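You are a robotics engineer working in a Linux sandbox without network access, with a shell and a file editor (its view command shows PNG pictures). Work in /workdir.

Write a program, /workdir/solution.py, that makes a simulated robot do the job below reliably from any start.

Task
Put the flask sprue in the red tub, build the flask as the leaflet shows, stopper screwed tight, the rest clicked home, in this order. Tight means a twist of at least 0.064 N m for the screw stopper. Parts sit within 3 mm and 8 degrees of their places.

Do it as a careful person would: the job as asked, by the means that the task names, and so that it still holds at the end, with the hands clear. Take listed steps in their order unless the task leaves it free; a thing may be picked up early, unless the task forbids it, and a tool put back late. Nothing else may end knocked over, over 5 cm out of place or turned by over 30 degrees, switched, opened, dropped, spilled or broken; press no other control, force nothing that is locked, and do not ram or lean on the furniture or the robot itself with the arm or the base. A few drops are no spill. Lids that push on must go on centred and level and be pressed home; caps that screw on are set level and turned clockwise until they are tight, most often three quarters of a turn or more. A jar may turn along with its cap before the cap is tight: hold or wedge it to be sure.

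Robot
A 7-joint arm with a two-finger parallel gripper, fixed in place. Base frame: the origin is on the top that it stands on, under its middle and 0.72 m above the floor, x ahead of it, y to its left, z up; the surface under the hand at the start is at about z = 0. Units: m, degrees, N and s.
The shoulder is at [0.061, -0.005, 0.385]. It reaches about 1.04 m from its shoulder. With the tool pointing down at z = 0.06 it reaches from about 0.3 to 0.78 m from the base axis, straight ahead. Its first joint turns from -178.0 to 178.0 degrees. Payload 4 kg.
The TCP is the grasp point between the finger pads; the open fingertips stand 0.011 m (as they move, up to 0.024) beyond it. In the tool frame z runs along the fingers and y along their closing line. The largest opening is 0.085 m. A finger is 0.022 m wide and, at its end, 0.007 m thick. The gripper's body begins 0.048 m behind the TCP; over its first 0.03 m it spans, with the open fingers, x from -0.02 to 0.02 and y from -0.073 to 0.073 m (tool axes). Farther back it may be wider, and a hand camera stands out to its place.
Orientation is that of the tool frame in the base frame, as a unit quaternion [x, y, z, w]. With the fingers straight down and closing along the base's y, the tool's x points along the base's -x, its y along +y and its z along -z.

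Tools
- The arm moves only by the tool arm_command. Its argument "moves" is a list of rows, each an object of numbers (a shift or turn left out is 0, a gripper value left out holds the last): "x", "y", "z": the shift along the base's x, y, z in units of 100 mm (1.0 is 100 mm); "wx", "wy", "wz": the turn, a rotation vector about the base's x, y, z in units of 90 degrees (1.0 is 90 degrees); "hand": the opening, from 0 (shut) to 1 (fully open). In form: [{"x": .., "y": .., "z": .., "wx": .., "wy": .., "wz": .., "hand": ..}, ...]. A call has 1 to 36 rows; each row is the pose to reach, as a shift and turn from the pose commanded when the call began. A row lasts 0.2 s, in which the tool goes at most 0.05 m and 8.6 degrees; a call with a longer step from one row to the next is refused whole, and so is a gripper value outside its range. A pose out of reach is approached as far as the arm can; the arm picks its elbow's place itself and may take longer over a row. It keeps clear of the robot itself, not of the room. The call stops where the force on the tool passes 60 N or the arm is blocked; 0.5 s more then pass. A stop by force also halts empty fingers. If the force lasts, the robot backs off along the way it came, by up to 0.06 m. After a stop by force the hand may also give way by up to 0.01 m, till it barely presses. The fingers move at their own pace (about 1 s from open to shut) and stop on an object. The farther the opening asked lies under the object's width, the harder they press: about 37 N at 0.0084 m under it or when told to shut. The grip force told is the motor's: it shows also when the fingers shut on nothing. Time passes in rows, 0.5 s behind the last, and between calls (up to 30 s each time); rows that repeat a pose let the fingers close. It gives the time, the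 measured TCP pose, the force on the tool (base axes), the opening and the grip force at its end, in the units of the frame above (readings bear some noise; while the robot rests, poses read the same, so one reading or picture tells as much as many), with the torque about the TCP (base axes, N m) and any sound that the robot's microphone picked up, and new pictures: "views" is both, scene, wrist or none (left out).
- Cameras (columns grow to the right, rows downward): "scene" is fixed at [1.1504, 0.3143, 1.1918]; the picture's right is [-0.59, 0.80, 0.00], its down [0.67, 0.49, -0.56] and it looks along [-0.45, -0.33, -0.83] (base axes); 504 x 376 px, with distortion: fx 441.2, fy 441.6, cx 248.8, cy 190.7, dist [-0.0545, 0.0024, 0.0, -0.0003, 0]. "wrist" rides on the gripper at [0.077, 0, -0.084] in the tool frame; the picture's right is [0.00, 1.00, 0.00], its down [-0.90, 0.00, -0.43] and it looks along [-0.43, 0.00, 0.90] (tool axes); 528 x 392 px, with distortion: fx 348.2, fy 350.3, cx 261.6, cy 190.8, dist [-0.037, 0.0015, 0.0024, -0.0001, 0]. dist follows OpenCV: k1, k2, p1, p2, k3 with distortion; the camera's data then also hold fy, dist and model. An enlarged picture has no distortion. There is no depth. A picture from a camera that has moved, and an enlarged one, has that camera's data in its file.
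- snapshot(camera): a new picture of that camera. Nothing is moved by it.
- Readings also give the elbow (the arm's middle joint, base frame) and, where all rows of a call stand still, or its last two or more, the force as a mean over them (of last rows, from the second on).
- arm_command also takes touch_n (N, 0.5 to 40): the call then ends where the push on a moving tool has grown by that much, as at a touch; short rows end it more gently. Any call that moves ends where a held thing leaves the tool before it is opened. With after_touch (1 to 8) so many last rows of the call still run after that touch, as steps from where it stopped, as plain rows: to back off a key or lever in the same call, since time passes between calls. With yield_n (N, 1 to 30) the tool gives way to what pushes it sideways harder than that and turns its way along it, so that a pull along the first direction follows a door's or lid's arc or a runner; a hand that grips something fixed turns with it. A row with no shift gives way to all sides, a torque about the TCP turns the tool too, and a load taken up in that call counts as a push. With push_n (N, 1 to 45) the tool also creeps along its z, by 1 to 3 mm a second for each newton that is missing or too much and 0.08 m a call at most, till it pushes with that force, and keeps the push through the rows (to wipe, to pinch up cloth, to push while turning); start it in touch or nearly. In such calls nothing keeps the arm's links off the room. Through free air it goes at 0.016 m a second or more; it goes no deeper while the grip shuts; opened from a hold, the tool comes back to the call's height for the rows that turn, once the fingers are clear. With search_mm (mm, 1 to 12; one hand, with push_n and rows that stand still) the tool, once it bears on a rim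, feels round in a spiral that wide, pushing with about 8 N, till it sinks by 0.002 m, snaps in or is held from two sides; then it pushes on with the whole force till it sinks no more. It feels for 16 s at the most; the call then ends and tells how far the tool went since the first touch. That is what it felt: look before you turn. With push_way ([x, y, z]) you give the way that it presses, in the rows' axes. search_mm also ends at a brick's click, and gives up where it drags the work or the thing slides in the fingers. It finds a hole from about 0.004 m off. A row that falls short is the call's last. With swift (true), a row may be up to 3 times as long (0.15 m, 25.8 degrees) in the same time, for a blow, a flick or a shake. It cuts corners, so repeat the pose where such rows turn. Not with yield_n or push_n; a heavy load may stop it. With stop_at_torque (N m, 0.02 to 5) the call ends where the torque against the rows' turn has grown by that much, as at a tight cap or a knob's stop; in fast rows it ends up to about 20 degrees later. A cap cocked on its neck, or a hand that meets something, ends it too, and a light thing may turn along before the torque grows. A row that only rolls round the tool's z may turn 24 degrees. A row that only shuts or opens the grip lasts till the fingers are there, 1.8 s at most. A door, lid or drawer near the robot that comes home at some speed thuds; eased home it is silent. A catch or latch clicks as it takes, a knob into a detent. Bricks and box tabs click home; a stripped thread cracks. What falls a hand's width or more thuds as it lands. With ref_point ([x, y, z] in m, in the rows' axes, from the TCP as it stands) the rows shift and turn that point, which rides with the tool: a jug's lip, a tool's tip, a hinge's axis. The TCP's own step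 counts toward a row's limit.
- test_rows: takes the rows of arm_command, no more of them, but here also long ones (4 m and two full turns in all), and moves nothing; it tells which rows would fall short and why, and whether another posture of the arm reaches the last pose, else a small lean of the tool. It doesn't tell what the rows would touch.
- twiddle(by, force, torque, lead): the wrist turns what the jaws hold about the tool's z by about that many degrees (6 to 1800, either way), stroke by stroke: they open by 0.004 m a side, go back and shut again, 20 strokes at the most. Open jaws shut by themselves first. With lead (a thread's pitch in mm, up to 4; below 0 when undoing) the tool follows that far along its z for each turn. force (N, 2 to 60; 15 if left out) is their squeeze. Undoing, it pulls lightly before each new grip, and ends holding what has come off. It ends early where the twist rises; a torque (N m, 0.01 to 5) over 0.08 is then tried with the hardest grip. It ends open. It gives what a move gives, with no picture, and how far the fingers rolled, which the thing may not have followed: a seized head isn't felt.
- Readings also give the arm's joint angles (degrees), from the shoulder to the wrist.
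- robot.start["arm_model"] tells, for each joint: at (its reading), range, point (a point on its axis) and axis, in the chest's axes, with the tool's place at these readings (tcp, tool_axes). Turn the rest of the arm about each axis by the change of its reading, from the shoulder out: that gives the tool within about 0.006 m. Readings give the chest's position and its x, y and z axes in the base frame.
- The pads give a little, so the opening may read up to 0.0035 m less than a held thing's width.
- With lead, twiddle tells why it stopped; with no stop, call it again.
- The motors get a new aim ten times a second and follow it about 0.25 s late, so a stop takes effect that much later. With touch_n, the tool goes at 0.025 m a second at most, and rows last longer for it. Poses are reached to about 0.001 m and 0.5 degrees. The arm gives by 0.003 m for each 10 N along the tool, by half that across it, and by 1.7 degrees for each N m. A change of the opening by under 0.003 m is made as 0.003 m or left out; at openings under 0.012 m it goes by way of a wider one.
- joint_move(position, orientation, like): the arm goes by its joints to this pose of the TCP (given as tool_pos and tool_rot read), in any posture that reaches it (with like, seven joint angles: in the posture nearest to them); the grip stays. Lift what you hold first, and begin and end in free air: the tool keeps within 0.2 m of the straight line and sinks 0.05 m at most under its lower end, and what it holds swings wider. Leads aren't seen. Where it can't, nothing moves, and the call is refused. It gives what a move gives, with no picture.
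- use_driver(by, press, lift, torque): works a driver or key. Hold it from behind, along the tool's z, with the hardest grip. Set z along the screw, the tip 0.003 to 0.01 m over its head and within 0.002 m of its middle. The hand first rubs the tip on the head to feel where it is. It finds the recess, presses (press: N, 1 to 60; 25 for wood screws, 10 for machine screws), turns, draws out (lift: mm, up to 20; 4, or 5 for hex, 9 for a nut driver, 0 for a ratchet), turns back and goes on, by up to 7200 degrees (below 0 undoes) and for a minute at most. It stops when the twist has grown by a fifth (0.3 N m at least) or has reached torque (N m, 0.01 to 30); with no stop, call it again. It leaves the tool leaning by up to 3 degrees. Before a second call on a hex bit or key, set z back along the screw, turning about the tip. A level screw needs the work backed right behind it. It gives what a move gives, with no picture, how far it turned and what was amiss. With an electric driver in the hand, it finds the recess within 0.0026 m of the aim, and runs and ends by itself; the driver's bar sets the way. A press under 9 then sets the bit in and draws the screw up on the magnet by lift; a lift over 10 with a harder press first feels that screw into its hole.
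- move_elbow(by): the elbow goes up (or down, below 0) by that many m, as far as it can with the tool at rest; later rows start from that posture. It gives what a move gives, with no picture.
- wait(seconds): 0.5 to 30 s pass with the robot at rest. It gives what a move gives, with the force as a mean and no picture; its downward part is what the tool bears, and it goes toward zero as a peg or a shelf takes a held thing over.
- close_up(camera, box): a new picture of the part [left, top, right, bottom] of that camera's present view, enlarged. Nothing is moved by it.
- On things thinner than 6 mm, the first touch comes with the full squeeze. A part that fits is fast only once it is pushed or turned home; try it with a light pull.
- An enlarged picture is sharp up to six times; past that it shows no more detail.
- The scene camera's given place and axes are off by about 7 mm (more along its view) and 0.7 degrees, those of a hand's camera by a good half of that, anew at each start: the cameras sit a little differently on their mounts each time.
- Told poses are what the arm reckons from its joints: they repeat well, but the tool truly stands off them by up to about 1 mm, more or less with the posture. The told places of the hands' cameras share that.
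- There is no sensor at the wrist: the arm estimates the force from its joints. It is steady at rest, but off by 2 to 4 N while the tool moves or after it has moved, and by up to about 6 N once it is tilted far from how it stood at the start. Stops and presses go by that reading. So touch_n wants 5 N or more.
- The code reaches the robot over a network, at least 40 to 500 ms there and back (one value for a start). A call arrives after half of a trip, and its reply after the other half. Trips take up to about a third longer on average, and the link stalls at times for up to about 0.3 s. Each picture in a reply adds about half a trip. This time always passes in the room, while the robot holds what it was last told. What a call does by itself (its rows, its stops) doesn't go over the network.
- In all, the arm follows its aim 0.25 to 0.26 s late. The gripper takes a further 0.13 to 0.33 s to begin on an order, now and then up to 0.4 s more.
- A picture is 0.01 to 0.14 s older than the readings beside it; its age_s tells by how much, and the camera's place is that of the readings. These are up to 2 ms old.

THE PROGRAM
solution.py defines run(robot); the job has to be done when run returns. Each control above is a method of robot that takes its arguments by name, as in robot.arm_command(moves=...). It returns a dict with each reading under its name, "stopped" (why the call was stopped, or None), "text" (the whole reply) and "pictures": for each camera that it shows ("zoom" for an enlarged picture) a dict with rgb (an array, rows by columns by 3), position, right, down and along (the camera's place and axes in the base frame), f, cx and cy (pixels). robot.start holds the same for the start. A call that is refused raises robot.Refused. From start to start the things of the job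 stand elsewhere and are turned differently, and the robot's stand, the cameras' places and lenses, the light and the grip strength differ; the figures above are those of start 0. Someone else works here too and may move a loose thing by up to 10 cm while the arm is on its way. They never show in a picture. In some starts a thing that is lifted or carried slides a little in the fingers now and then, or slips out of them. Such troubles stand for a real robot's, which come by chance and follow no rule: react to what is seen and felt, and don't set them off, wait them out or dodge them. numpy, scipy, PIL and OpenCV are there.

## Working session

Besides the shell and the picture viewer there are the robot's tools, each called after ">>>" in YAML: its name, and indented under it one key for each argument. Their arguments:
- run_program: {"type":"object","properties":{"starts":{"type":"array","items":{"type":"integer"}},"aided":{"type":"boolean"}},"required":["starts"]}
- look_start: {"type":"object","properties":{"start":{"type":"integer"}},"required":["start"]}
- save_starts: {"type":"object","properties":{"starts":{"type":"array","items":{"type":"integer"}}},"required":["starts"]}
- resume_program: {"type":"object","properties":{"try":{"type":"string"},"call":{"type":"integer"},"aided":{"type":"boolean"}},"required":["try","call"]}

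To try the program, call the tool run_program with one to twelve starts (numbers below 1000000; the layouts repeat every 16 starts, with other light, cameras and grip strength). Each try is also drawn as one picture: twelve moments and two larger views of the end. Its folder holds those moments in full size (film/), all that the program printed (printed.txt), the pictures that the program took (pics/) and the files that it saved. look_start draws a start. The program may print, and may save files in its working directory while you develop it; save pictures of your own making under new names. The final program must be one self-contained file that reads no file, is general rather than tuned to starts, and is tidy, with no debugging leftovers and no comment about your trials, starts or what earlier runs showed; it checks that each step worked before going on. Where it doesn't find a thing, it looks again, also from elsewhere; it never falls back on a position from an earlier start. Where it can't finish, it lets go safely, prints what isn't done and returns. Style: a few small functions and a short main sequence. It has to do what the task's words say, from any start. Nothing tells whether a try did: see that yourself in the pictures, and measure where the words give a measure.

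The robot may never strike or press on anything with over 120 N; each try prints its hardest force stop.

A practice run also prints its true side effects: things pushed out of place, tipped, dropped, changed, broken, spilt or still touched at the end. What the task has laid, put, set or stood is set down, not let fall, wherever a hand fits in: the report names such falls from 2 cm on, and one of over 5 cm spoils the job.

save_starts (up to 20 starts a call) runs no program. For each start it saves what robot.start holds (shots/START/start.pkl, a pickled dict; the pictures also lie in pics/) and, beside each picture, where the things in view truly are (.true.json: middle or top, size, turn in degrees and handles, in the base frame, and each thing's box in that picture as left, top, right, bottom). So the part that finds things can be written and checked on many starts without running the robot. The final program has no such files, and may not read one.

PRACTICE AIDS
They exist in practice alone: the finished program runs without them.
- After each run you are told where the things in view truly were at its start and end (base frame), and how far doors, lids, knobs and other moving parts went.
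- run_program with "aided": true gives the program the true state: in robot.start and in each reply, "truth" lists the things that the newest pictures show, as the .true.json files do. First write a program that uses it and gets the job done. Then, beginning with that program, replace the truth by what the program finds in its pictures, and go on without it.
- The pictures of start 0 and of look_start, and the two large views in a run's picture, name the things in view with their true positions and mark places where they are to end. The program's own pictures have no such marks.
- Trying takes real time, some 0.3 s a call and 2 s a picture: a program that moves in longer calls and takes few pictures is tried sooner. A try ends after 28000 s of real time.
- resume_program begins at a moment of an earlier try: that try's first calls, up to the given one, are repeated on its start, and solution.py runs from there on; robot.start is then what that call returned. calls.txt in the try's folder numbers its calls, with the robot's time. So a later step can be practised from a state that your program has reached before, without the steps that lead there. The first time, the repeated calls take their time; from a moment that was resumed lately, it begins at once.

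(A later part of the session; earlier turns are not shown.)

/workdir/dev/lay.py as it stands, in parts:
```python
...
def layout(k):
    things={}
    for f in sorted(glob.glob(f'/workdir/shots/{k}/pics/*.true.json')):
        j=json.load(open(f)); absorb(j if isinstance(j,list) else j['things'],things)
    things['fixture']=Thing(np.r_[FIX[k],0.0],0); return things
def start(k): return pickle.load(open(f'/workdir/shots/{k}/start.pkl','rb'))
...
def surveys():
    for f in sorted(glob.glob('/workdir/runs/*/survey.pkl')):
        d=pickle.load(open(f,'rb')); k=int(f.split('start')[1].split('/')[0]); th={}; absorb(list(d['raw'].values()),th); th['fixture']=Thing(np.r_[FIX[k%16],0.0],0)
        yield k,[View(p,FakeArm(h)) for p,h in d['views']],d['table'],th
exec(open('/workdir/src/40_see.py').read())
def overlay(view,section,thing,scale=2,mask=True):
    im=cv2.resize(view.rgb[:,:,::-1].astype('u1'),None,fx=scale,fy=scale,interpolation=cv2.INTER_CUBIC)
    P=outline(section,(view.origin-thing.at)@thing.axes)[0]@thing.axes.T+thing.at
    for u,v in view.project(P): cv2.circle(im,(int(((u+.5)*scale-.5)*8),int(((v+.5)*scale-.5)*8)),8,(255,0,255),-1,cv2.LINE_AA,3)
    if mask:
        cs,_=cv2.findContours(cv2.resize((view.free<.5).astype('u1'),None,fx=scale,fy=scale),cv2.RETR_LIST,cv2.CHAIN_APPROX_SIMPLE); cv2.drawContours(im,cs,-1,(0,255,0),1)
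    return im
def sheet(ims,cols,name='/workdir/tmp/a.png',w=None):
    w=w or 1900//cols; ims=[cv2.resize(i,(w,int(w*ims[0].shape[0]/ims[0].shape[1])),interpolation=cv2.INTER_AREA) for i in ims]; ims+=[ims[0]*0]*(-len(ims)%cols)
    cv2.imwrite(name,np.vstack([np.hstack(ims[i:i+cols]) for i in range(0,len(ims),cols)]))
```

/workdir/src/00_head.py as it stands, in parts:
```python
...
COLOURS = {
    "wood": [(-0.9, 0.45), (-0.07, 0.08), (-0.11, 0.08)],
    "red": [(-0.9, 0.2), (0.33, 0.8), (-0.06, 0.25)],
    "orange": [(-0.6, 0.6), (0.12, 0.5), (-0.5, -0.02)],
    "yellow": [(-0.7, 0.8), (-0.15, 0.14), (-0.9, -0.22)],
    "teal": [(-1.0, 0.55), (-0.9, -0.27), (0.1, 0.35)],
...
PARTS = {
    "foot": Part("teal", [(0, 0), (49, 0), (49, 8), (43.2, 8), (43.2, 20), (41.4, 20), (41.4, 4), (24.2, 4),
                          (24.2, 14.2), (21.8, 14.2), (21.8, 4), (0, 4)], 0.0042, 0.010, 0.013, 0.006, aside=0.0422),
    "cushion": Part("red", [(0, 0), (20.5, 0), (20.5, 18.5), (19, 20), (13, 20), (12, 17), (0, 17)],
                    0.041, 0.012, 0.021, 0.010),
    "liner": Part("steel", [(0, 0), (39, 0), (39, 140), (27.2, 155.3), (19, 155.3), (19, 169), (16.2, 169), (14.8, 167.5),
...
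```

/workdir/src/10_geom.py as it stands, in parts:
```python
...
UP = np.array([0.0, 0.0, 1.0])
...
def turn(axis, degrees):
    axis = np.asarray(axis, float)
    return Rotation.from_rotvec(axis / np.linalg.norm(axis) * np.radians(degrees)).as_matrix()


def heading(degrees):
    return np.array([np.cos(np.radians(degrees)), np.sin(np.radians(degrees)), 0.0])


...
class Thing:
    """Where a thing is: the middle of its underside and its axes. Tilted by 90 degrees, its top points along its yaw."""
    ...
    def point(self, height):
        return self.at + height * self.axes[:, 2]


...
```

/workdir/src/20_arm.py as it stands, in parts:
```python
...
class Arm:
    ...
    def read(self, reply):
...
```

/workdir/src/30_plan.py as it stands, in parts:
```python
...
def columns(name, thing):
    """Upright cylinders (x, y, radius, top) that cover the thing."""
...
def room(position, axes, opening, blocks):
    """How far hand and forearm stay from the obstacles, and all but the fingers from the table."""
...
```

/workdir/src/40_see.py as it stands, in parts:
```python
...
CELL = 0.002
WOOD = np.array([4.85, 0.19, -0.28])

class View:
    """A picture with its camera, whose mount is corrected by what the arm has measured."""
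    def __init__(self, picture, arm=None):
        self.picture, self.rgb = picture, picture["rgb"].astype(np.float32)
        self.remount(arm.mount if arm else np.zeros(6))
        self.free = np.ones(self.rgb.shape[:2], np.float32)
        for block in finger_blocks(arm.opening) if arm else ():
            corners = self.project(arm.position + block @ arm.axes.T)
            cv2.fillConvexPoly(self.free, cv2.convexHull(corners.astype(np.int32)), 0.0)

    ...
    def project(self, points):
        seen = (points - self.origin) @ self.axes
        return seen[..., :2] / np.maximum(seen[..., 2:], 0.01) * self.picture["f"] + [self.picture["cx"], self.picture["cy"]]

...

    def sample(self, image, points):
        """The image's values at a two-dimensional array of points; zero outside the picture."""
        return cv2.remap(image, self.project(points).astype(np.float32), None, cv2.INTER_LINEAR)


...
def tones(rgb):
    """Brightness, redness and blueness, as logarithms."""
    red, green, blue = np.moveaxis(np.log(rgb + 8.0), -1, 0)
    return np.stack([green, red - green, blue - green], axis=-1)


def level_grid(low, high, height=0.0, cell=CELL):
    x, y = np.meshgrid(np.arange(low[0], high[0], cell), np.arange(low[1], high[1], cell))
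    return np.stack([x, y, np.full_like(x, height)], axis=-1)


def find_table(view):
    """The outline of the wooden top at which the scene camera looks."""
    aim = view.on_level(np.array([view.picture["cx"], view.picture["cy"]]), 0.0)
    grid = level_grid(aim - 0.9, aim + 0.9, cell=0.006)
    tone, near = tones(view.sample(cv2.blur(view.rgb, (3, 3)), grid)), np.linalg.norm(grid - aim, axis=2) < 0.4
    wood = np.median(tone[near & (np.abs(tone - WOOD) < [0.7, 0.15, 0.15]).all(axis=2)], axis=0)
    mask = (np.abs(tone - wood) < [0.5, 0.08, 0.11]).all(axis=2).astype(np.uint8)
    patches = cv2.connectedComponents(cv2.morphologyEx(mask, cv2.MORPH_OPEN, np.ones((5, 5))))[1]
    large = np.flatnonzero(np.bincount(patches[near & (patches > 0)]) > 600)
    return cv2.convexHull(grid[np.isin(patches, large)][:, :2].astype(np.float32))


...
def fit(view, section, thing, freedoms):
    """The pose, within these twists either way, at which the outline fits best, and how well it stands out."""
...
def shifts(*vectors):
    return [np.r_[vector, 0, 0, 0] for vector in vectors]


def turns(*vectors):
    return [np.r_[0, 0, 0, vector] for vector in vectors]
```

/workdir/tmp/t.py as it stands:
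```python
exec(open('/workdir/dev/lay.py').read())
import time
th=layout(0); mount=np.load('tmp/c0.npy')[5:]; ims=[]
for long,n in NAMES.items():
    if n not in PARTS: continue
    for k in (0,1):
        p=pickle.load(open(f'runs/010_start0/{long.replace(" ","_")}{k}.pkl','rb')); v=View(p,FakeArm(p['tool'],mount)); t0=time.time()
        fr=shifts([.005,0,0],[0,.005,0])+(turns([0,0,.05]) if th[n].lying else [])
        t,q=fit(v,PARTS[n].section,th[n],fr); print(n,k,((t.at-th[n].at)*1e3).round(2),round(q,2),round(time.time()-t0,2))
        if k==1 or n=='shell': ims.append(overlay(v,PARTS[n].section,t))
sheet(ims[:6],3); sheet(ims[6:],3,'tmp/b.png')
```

View /workdir/tmp/a.png

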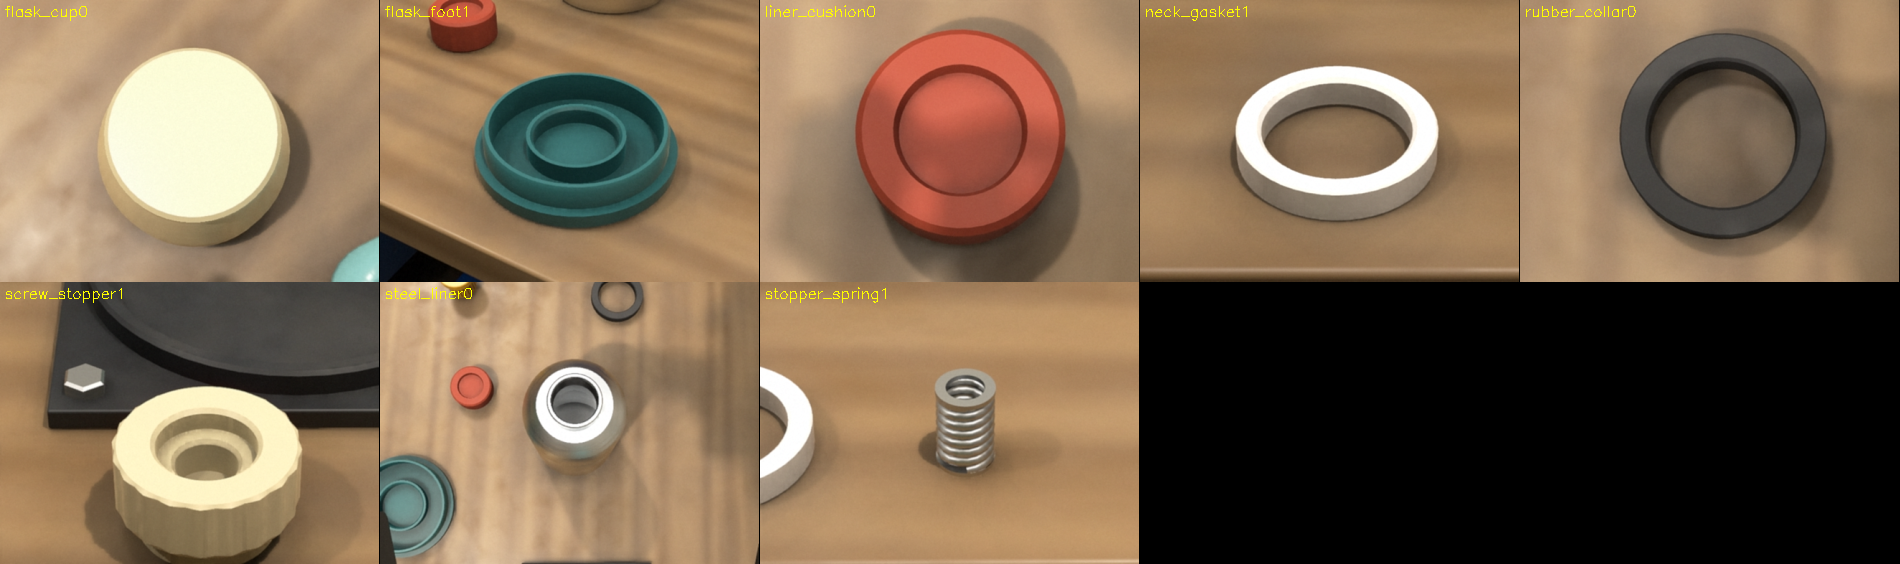

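View /workdir/tmp/b.png

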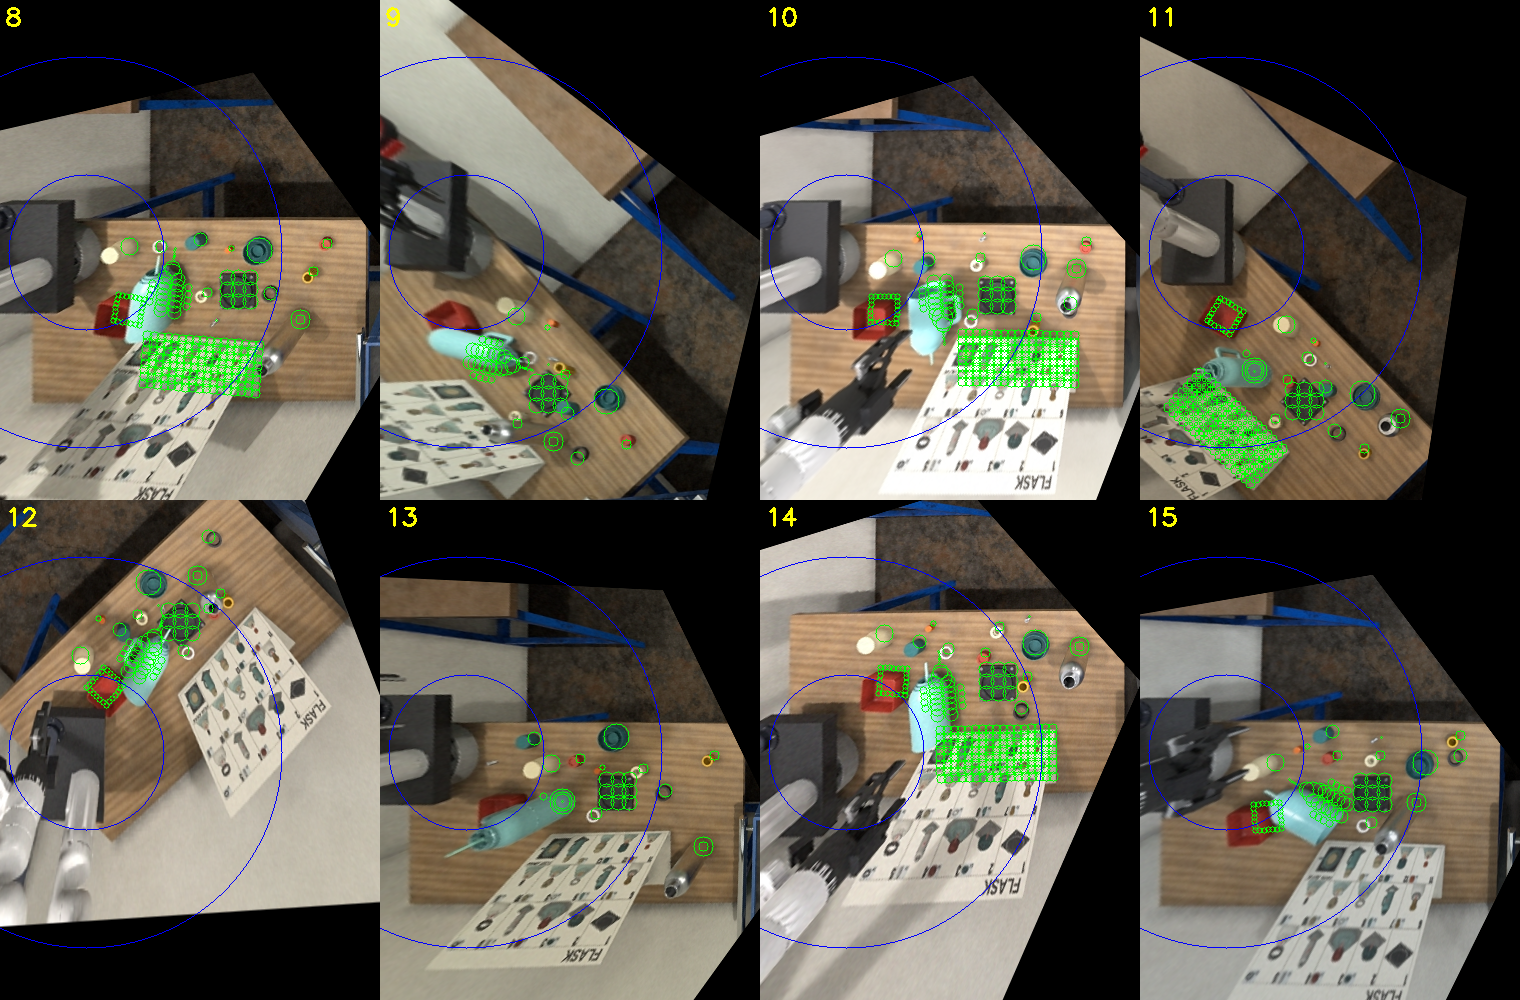

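```bash
cd /workdir; cat dev/cal0.py | head -12; sed -i "s/v=View(p,FakeArm(p\['tool'\],mount))/v=View(p).remount(mount)/" tmp/t.py; python tmp/t.py
```

```text
import pickle,numpy as np,cv2,sys
from scipy.optimize import least_squares
from scipy.spatial.transform import Rotation as Rot
d='runs/010_start0/'
def cam(p,c):
    C=np.column_stack([p['right'],p['down'],p['along']]); u,_,vt=np.linalg.svd(C); C=u@vt
    return p['position']+C@c[:3], C@Rot.from_rotvec(c[3:6]).as_matrix()
def proj(p,c,X):
    o,C=cam(p,c); q=(np.atleast_2d(X)-o)@C
    f=p['f']*(1+(c[6] if len(c)>6 else 0))
    return np.column_stack([p['cx']+f*q[:,0]/q[:,2],p['cy']+f*q[:,1]/q[:,2]])
def bolts(x,y,z,yaw,h):
foot 0 [ 0.05 -0.35  0.  ] 0.31 0.14
foot 1 [ 0.29 -1.08  0.  ] 0.3 0.14
cushion 0 [0.59 0.18 0.  ] 0.52 0.09
cushion 1 [ 0.59 -0.76  0.  ] 0.49 0.1
liner 0 [ 0.76 -0.19  0.  ] 0.22 0.1
liner 1 [ 0.3  -0.01  0.  ] 0.2 0.11
collar 0 [0.89 0.05 0.  ] 0.48 0.09
collar 1 [ 0.94 -0.81  0.  ] 0.5 0.09
strainer 0 [0.96 0.54 0.  ] 0.51 0.1
strainer 1 [1.25 0.   0.  ] 0.49 0.1
shell 0 [ 1.99 -0.75  0.  ] 0.19 0.17
shell 1 [-0.96 -3.25  0.  ] 0.22 0.19
gasket 0 [ 1.13 -0.4   0.  ] 0.56 0.07
gasket 1 [ 0.47 -0.35  0.  ] 0.5 0.09
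stopper 0 [ 0.94 -0.3   0.  ] 0.34 0.09
stopper 1 [ 0.42 -0.42  0.  ] 0.44 0.1
spring 0 [0.71 0.17 0.  ] 0.46 0.07
spring 1 [-0.24 -0.64  0.  ] 0.33 0.08
button 0 [ 0.66 -0.64  0.  ] 0.55 0.07
button 1 [-0.13 -1.67  0.  ] 0.52 0.08
inner cup 0 [0.66 0.05 0.  ] 0.43 0.08
inner cup 1 [-0.18 -0.71  0.  ] 0.44 0.09
cup 0 [0.3  0.76 0.  ] 0.38 0.09
cup 1 [-0.34 -0.89  0.  ] 0.33 0.1
```

View /workdir/tmp/a.png

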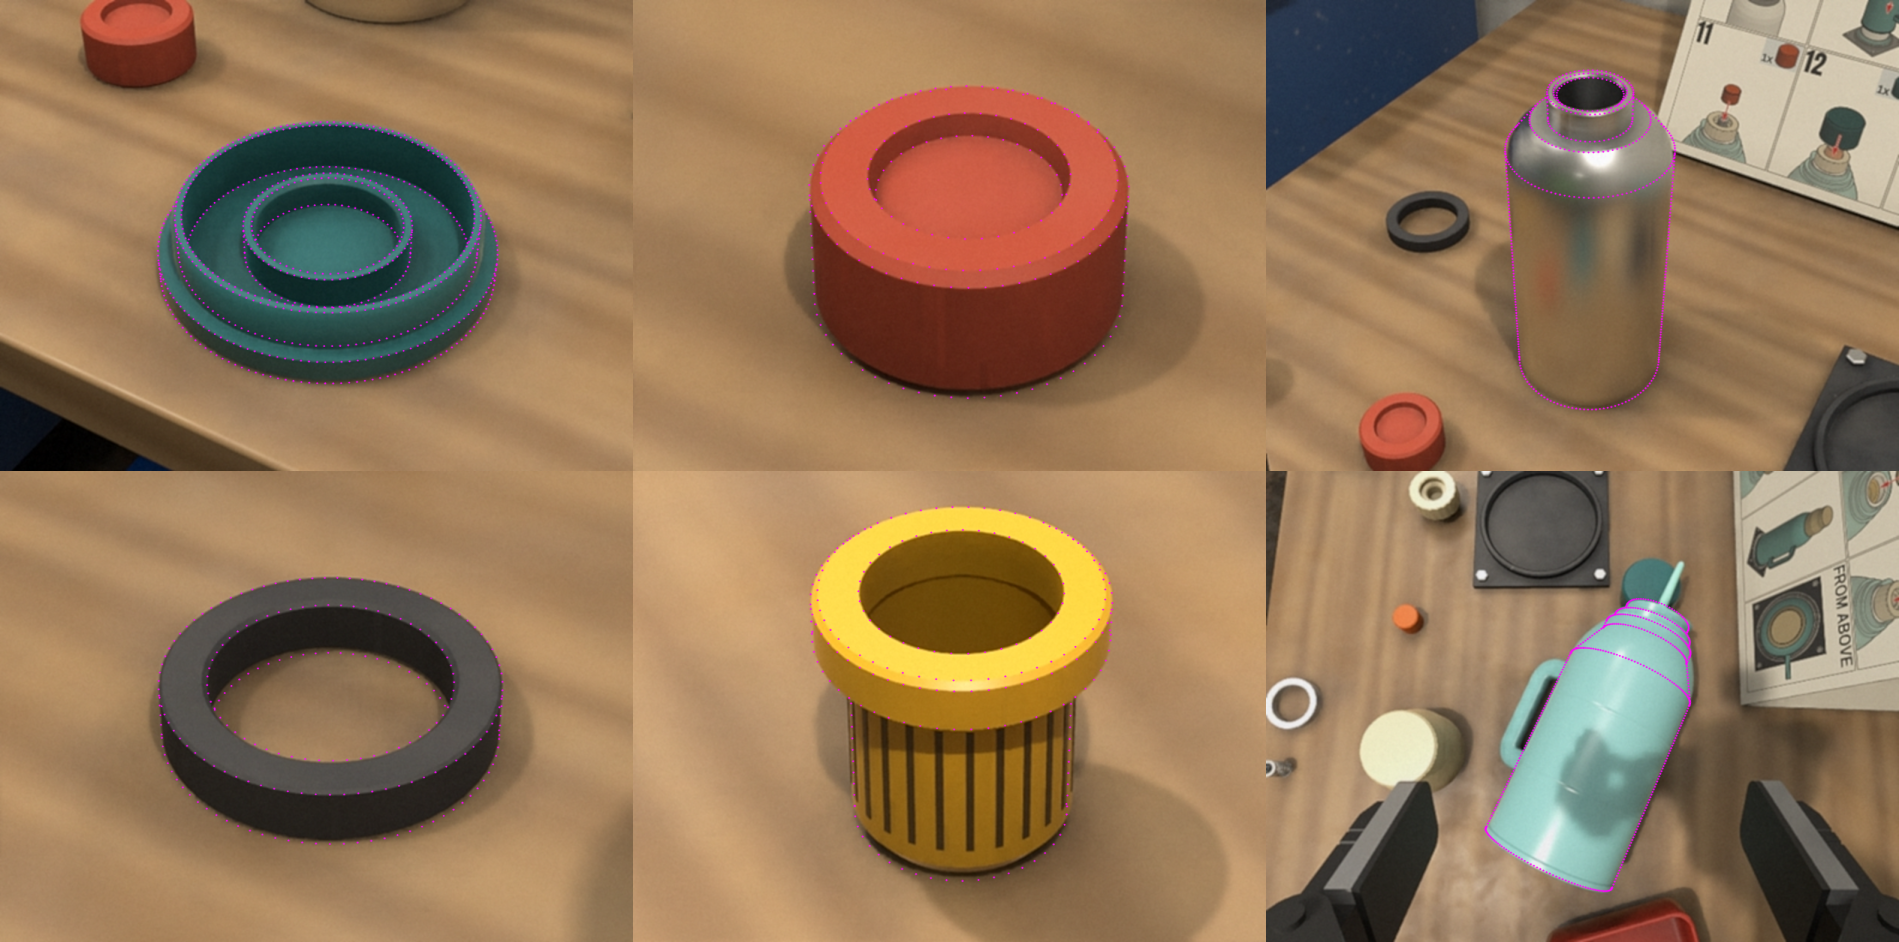

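View /workdir/tmp/b.png

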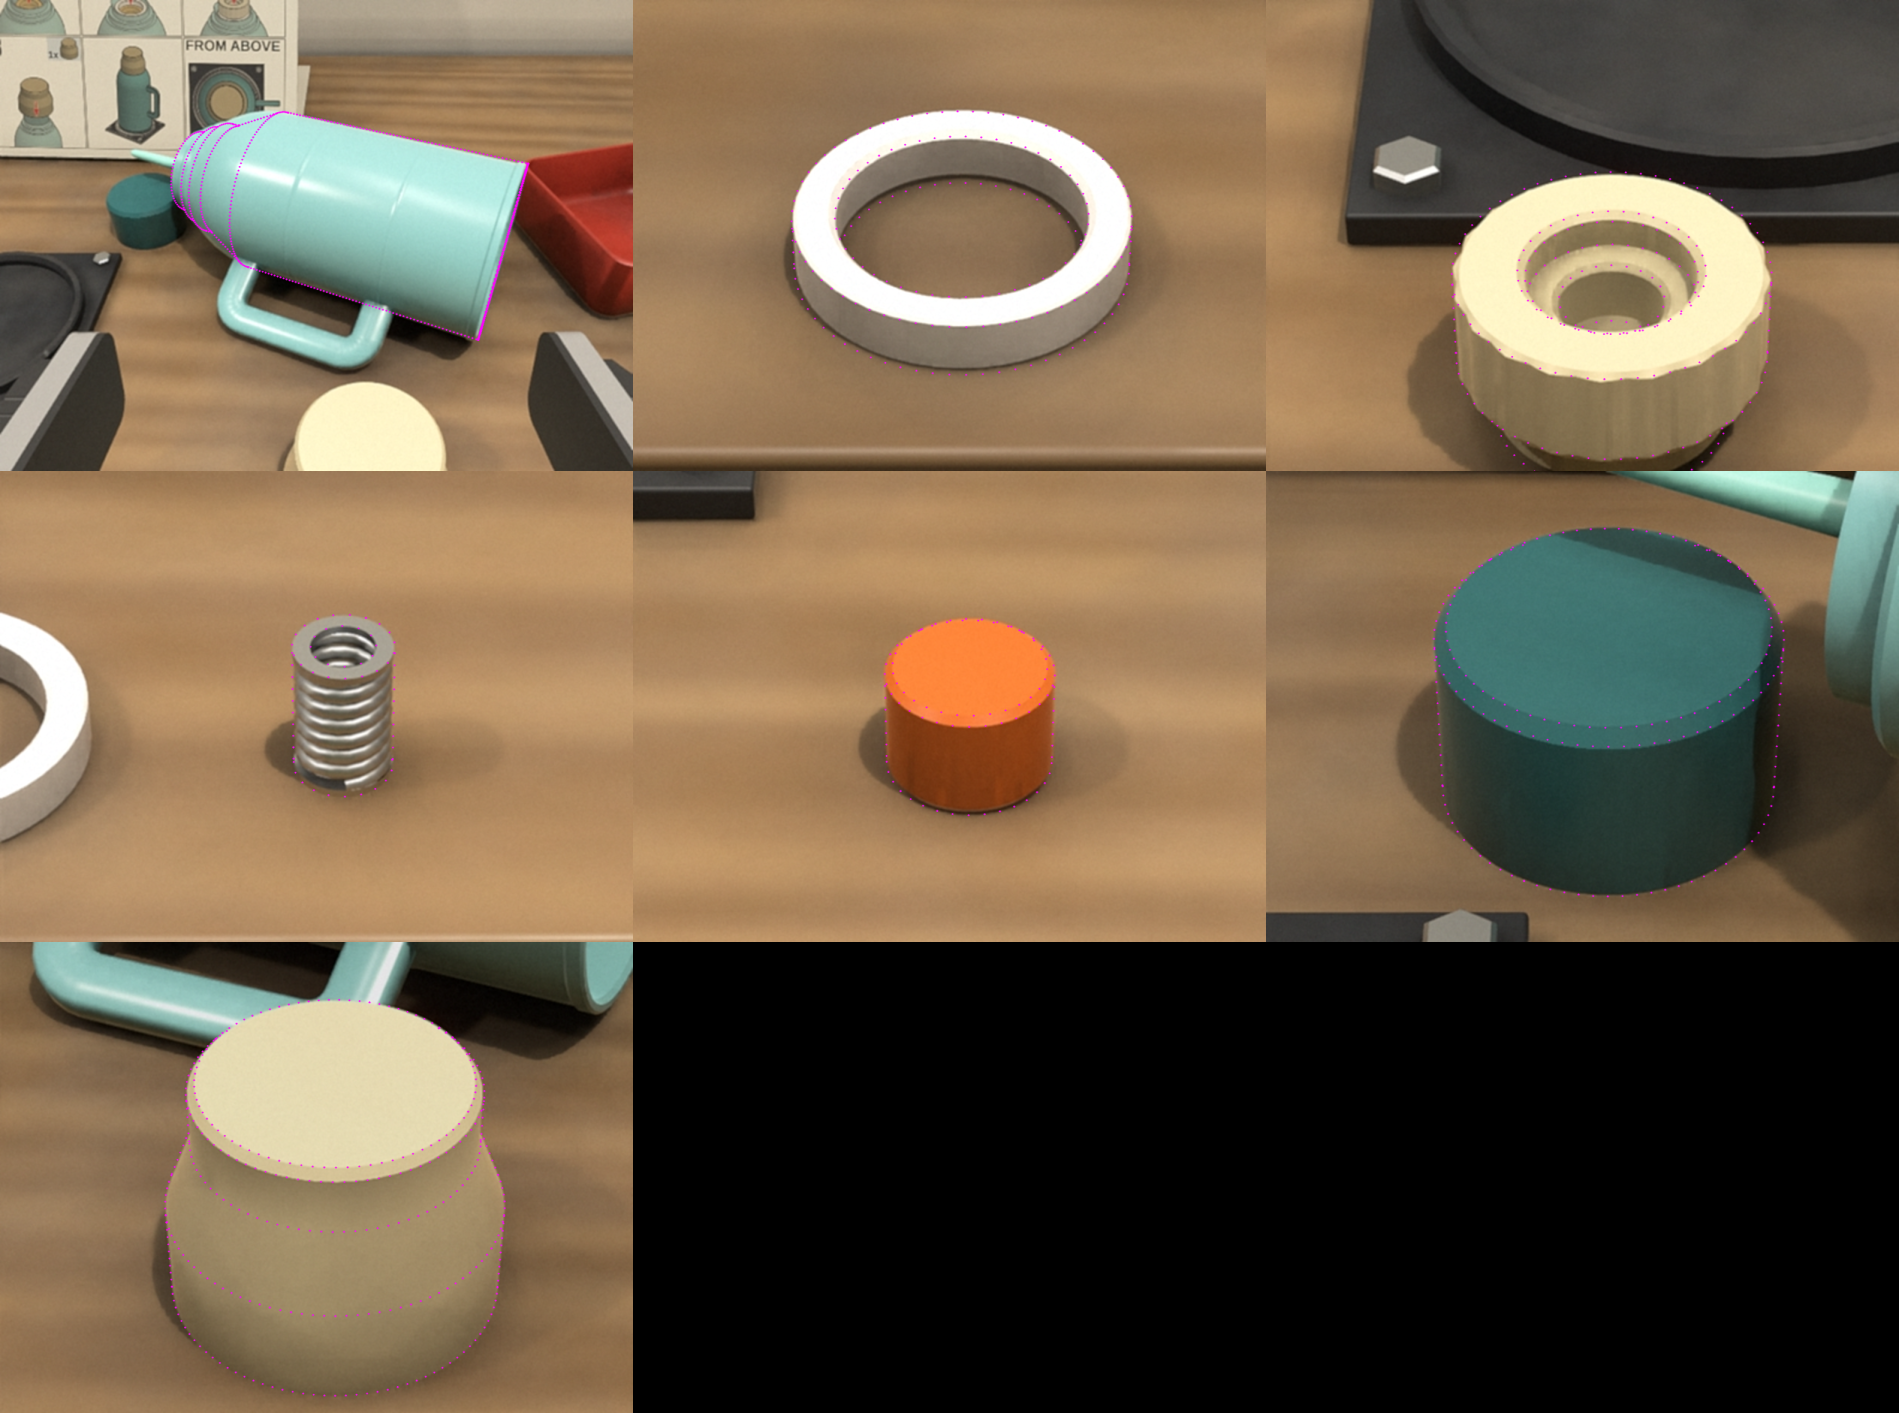

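```bash
cd /workdir
python - <<'E'
s=open('src/40_see.py').read()
s=s.replace("WOOD = np.array([4.85, 0.19, -0.28])","WOOD = np.array([4.9, 0.18, -0.25])")
s=s.replace('''        self.picture, self.rgb = picture, picture["rgb"].astype(np.float32)
''','''        self.picture, self.rgb = picture, picture["rgb"].astype(np.float32)
        self.tones = tones(cv2.GaussianBlur(self.rgb, (0, 0), 0.7))
        wooden = (np.abs(self.tones - WOOD) < [0.6, 0.09, 0.12]).all(axis=2)
        self.tones -= np.median(self.tones[wooden], axis=0) if wooden.mean() > 0.05 else WOOD
''')
s=s.replace('''    def sample(self, image, points):''','''    def likeness(self, colour):
        """For each pixel, from 0 to 1, how well it has this colour."""
        low, high = np.float32(COLOURS[colour]).T
        off = np.maximum(np.maximum(low - self.tones, self.tones - high), 0) / np.float32([0.25, 0.05, 0.06])
        return np.exp(-(off * off).sum(axis=2)) * self.free

    def sample(self, image, points):''')
i=s.index("    tone, near = tones("); j=s.index("    patches = cv2")
s=s[:i]+'''    near, mask = np.linalg.norm(grid - aim, axis=2) < 0.4, np.uint8(view.sample(view.likeness("wood"), grid) > 0.8)
'''+s[j:]
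open('src/40_see.py','w').write(s)
E
cat > src/45_find.py <<'E'
# ---------------------------------------------------------------- finding things

def square(half):
    return lambda ahead, left: np.maximum(np.abs(ahead), np.abs(left)) - half


def ring(inner, outer):
    return lambda ahead, left: np.maximum(np.hypot(ahead, left) - outer, inner - np.hypot(ahead, left))


def side_view(part):
    """The shape of a part that lies on its side."""
    heights = np.linspace(0, part.height, 40)
    rim = part.section[np.flatnonzero(part.section[:, 1] == 0)[-1]:np.argmax(part.section[:, 1]) + 1]
    radii = np.interp(heights, rim[:, 1], rim[:, 0])
    return lambda ahead, left: np.maximum(np.abs(left) - np.interp(ahead + part.height / 2, heights, radii),
                                          np.abs(ahead) - part.height / 2)


def leaflet_foot(ahead, left):
    """The shape of the strip along the leaflet's lower edge; what lies behind it does not count."""
    return np.where(ahead > -0.03, np.maximum(ahead, np.abs(left) - 0.21), 1.0)


def matches(views, area, colour, level, shape, reach, yaws=(0.0,), count=1):
    """The places (score, point, yaw) at which this shape, on this level, has the colour and stands out from the table."""
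    grid = level_grid(*area, level)
    shown = sum(view.sample(view.free, grid) for view in views) + 0.05
    own, wood = (sum(view.sample(view.likeness(name), grid) for view in views) / shown for name in (colour, "wood"))
    reach, scores = np.ceil(reach / CELL + 6) * CELL, []
    for yaw in yaws:
        local = level_grid((-reach, -reach), (reach + CELL / 2,) * 2) @ turn(UP, yaw)
        outside = shape(local[..., 0], local[..., 1])
        core, rim = (mask / mask.sum() for mask in (outside < -0.0005, (outside > 0.003) & (outside < 0.011)))
        scores.append(cv2.filter2D(own, -1, core - 0.7 * rim) * (0.6 + 0.4 * cv2.filter2D(wood, -1, rim)))
    best, found = np.max(scores, axis=0), []
    for _ in range(count):
        cell = np.unravel_index(np.argmax(best), best.shape)
        found.append((best[cell], grid[cell] * [1, 1, 0], yaws[np.argmax([score[cell] for score in scores])]))
        best[np.linalg.norm(grid - grid[cell], axis=2) < 0.025] = -1.0
    return found


def find_fittings(views, area):
    """The fixture, the tub and the leaflet, as far as the pictures show them."""
    found = {}
    for name, colour, level, shape, reach, yaws in (
            ("fixture", "black", 0.006, square(0.065), 0.093, range(0, 90, 3)),
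            ("tub", "red", 0.04, square(0.055), 0.08, range(0, 90, 5)),
            ("leaflet", "paper", 0.004, leaflet_foot, 0.215, range(0, 360, 3))):
        score, at, yaw = matches(views, area, colour, level, shape, reach, yaws)[0]
        print(name, round(score, 2)) if DEBUG else None
        if score > 0.3:
            found[name] = Thing(at, yaw)
    return found


def sightings(views, area, name, count):
    """The likeliest places of a part, by its colour and then by its outline, as (score, thing)."""
    part = PARTS[name]
    widest = part.section[part.section[:, 0] > 0.8 * part.radius]
    outer, level = widest[np.argmax(widest[:, 1])]
    hollow = part.section[:, 0].min() if part.aside else 0.0
    guesses = [(score, Thing(at)) for score, at, _ in
               matches(views, area, part.colour, level, ring(hollow or -1.0, outer), outer, count=count)]
    if name == "shell":
        guesses += [(score, Thing(at + part.radius * UP - part.height / 2 * heading(yaw), yaw, 90.0)) for score, at, yaw in
                    matches(views, area, part.colour, part.radius, side_view(part), 0.11, range(0, 360, 5))]
    found = []
    for score, thing in guesses:
        top = thing.point(part.height)[None, None]
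        near = sorted((view for view in views if view.sample(view.free, top)[0, 0] > 0.5),
                      key=lambda view: np.linalg.norm(view.origin - top))[:2]
        if near and score > 0.1:
            thing, sharp = max((fit(view, part.section, thing, on_table(thing, 0.008)) for view in near), key=lambda pair: pair[1])
            found.append((score + 2 * sharp, thing))
    return found


def on_table(thing, by):
    """The freedoms of a thing that rests on a level surface."""
    return shifts([by, 0, 0], [0, by, 0]) + (turns([0, 0, 0.08]) if thing.lying else [])


def covers(name, thing, point):
    spots = np.array(columns(name, thing))
    return (np.linalg.norm(spots[:, :2] - point[:2], axis=1) < spots[:, 2] - 0.004).any()


def find_parts(views, area, names, things, count=3):
    """The named parts, each at its likeliest place that nothing else takes up."""
    seen = [(score, name, thing) for name in names for score, thing in sightings(views, area, name, count)]
    found = {}
    for score, name, thing in sorted(seen, key=lambda entry: -entry[0]):
        taken = any(covers(other, there, thing.point(0.01)) for other, there in {**things, **found}.items()
                    if other not in names or other in found)
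        print('   ', name, round(score, 2), thing.at.round(3), thing.lying, taken, name in found) if DEBUG else None
        if score > 0.45 and name not in found and not taken:
            found[name] = thing
    return found


DEBUG = False
E
echo "exec(open('/workdir/src/45_find.py').read())" >> dev/lay.py
cat > tmp/t.py <<'E'
exec(open('/workdir/dev/lay.py').read())
import time
print([round(cv2.contourArea(find_table(View(start(k)['pictures']['scene']))),2) for k in range(16)])
for k,views,table,th in surveys():
    t0=time.time(); area=(table.min(axis=(0,1))-0.03,table.max(axis=(0,1))+0.03)
    F=find_fittings(views,area); s=''
    for n,t in F.items():
        e=t.at-th[n].at; m=360 if n=='leaflet' else 90
        if n=='leaflet': e=e@turn(UP,th[n].yaw)
        s+=' %s %s %d'%(n[:3],(e[:2]*1e3).round().astype(int),(t.yaw-th[n].yaw+m/2)%m-m/2)
    print(k,s,round(time.time()-t0,1)); s=''
    for n in PARTS:
        S=sightings(views,area,n,3); good=[sc for sc,t in S if np.linalg.norm(t.at-th[n].at)<0.012 and t.lying==th[n].lying]; bad=[sc for sc,t in S if not (np.linalg.norm(t.at-th[n].at)<0.012 and t.lying==th[n].lying)]
        s+=' %s %d/%d'%(n[:4],100*max(good+[0]),100*max(bad+[0]))
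    print('   ',s,round(time.time()-t0,1))
E
python tmp/t.py
```

```text
[0.94, 0.83, 0.73, 0.8, 0.86, 0.6, 0.77, 0.54, 0.75, 0.74, 0.75, 0.73, 0.77, 0.73, 0.73, 0.73]
16  fix [ 7 -3] -3 tub [ 6 -1] 0 lea [-139  507] 2 2.3
     foot 78/46 cush 107/46 line 104/49 coll 106/49 stra 42/0 shel 89/46 gask 115/64 stop 100/59 spri 105/84 butt 111/33 inne 103/56 cup 103/62 10.7
17  fix [ 3 -4] -3 tub [8 5] -1 lea [101   0] 0 2.9
     foot 82/43 cush 112/44 line 110/48 coll 115/44 stra 72/0 shel 75/45 gask 110/82 stop 115/49 spri 120/82 butt 84/42 inne 124/45 cup 109/58 12.9
20  fix [-4 11] 3 tub [19  0] -3 lea [-127 -276] 0 2.8
     foot 77/45 cush 114/36 line 108/44 coll 113/42 stra 82/32 shel 94/52 gask 114/77 stop 116/61 spri 116/76 butt 106/50 inne 93/56 cup 111/52 12.0
21  fix [17 -2] -3 tub [-1  1] 3 lea [-112  437] -3 3.0
     foot 93/45 cush 101/38 line 85/44 coll 122/50 stra 95/14 shel 94/45 gask 120/72 stop 96/55 spri 122/75 butt 132/43 inne 78/63 cup 119/53 13.1
22  fix [5 4] 3 tub [-2  1] -1 lea [99  1] 1 3.0
     foot 82/47 cush 116/31 line 111/45 coll 114/50 stra 68/29 shel 67/51 gask 109/62 stop 99/52 spri 130/99 butt 78/49 inne 107/46 cup 113/54 13.3
23  fix [-2  5] -3 tub [-3 -2] 0 lea [-129  536] -1 3.0
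     foot 87/46 cush 108/35 line 112/50 coll 117/48 stra 79/27 shel 92/39 gask 127/73 stop 109/53 spri 111/80 butt 96/38 inne 107/63 cup 114/56 12.8
24  fix [-5 -5] 3 tub [ 0 25] 0 lea [98  1] 0 2.4
     foot 78/49 cush 111/45 line 102/42 coll 116/46 stra 84/18 shel 0/69 gask 101/72 stop 123/60 spri 133/76 butt 108/40 inne 118/65 cup 117/58 11.4
25  fix [-22 -24] -45 lea [91 -7] -1 3.7
     foot 80/48 cush 105/52 line 109/45 coll 117/49 stra 0/60 shel 79/53 gask 62/42 stop 79/48 spri 0/104 butt 77/45 inne 131/67 cup 105/43 13.7
26  fix [ 6 11] 3 tub [28 12] 12 lea [96 -2] 1 2.5
     foot 82/55 cush 96/42 line 109/57 coll 120/44 stra 87/0 shel 105/52 gask 123/77 stop 113/57 spri 119/74 butt 81/35 inne 97/61 cup 119/57 12.0
27  fix [-9  7] -45 tub [ 16 -12] 1 lea [94  3] 1 3.4
     foot 82/53 cush 113/39 line 102/52 coll 114/44 stra 74/22 shel 71/54 gask 110/71 stop 113/52 spri 124/79 butt 94/48 inne 116/68 cup 114/46 13.4
28  fix [-10   0] -45 tub [ 4 -1] -4 lea [97  0] 0 4.3
     foot 70/49 cush 114/46 line 118/45 coll 118/45 stra 89/25 shel 86/48 gask 122/69 stop 116/61 spri 119/76 butt 125/42 inne 118/57 cup 108/58 15.9
29  fix [-2  5] 3 tub [15 10] -5 lea [106  -2] -2 2.4
     foot 71/55 cush 118/48 line 103/45 coll 117/53 stra 80/19 shel 69/48 gask 119/62 stop 107/50 spri 109/80 butt 113/35 inne 112/70 cup 112/55 11.7
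```

```bash
cd /workdir; cat > tmp/m.py <<'E'
exec(open('/workdir/dev/lay.py').read())
ims=[]
for k,views,table,th in surveys():
    if k in (24,25,26):
        for v in views:
            im=overlay(v,PARTS['shell'].section,th['shell'],1)
            for n,t in th.items():
                u=v.project(t.at+UP*(PARTS[n].height if n in PARTS and n!='shell' else 0)); cv2.drawMarker(im,(int(u[0]),int(u[1])),(255,0,0),0,8)
            ims.append(im)
sheet(ims[:16],4)
E
python tmp/m.py
```

```text
(no output)
```

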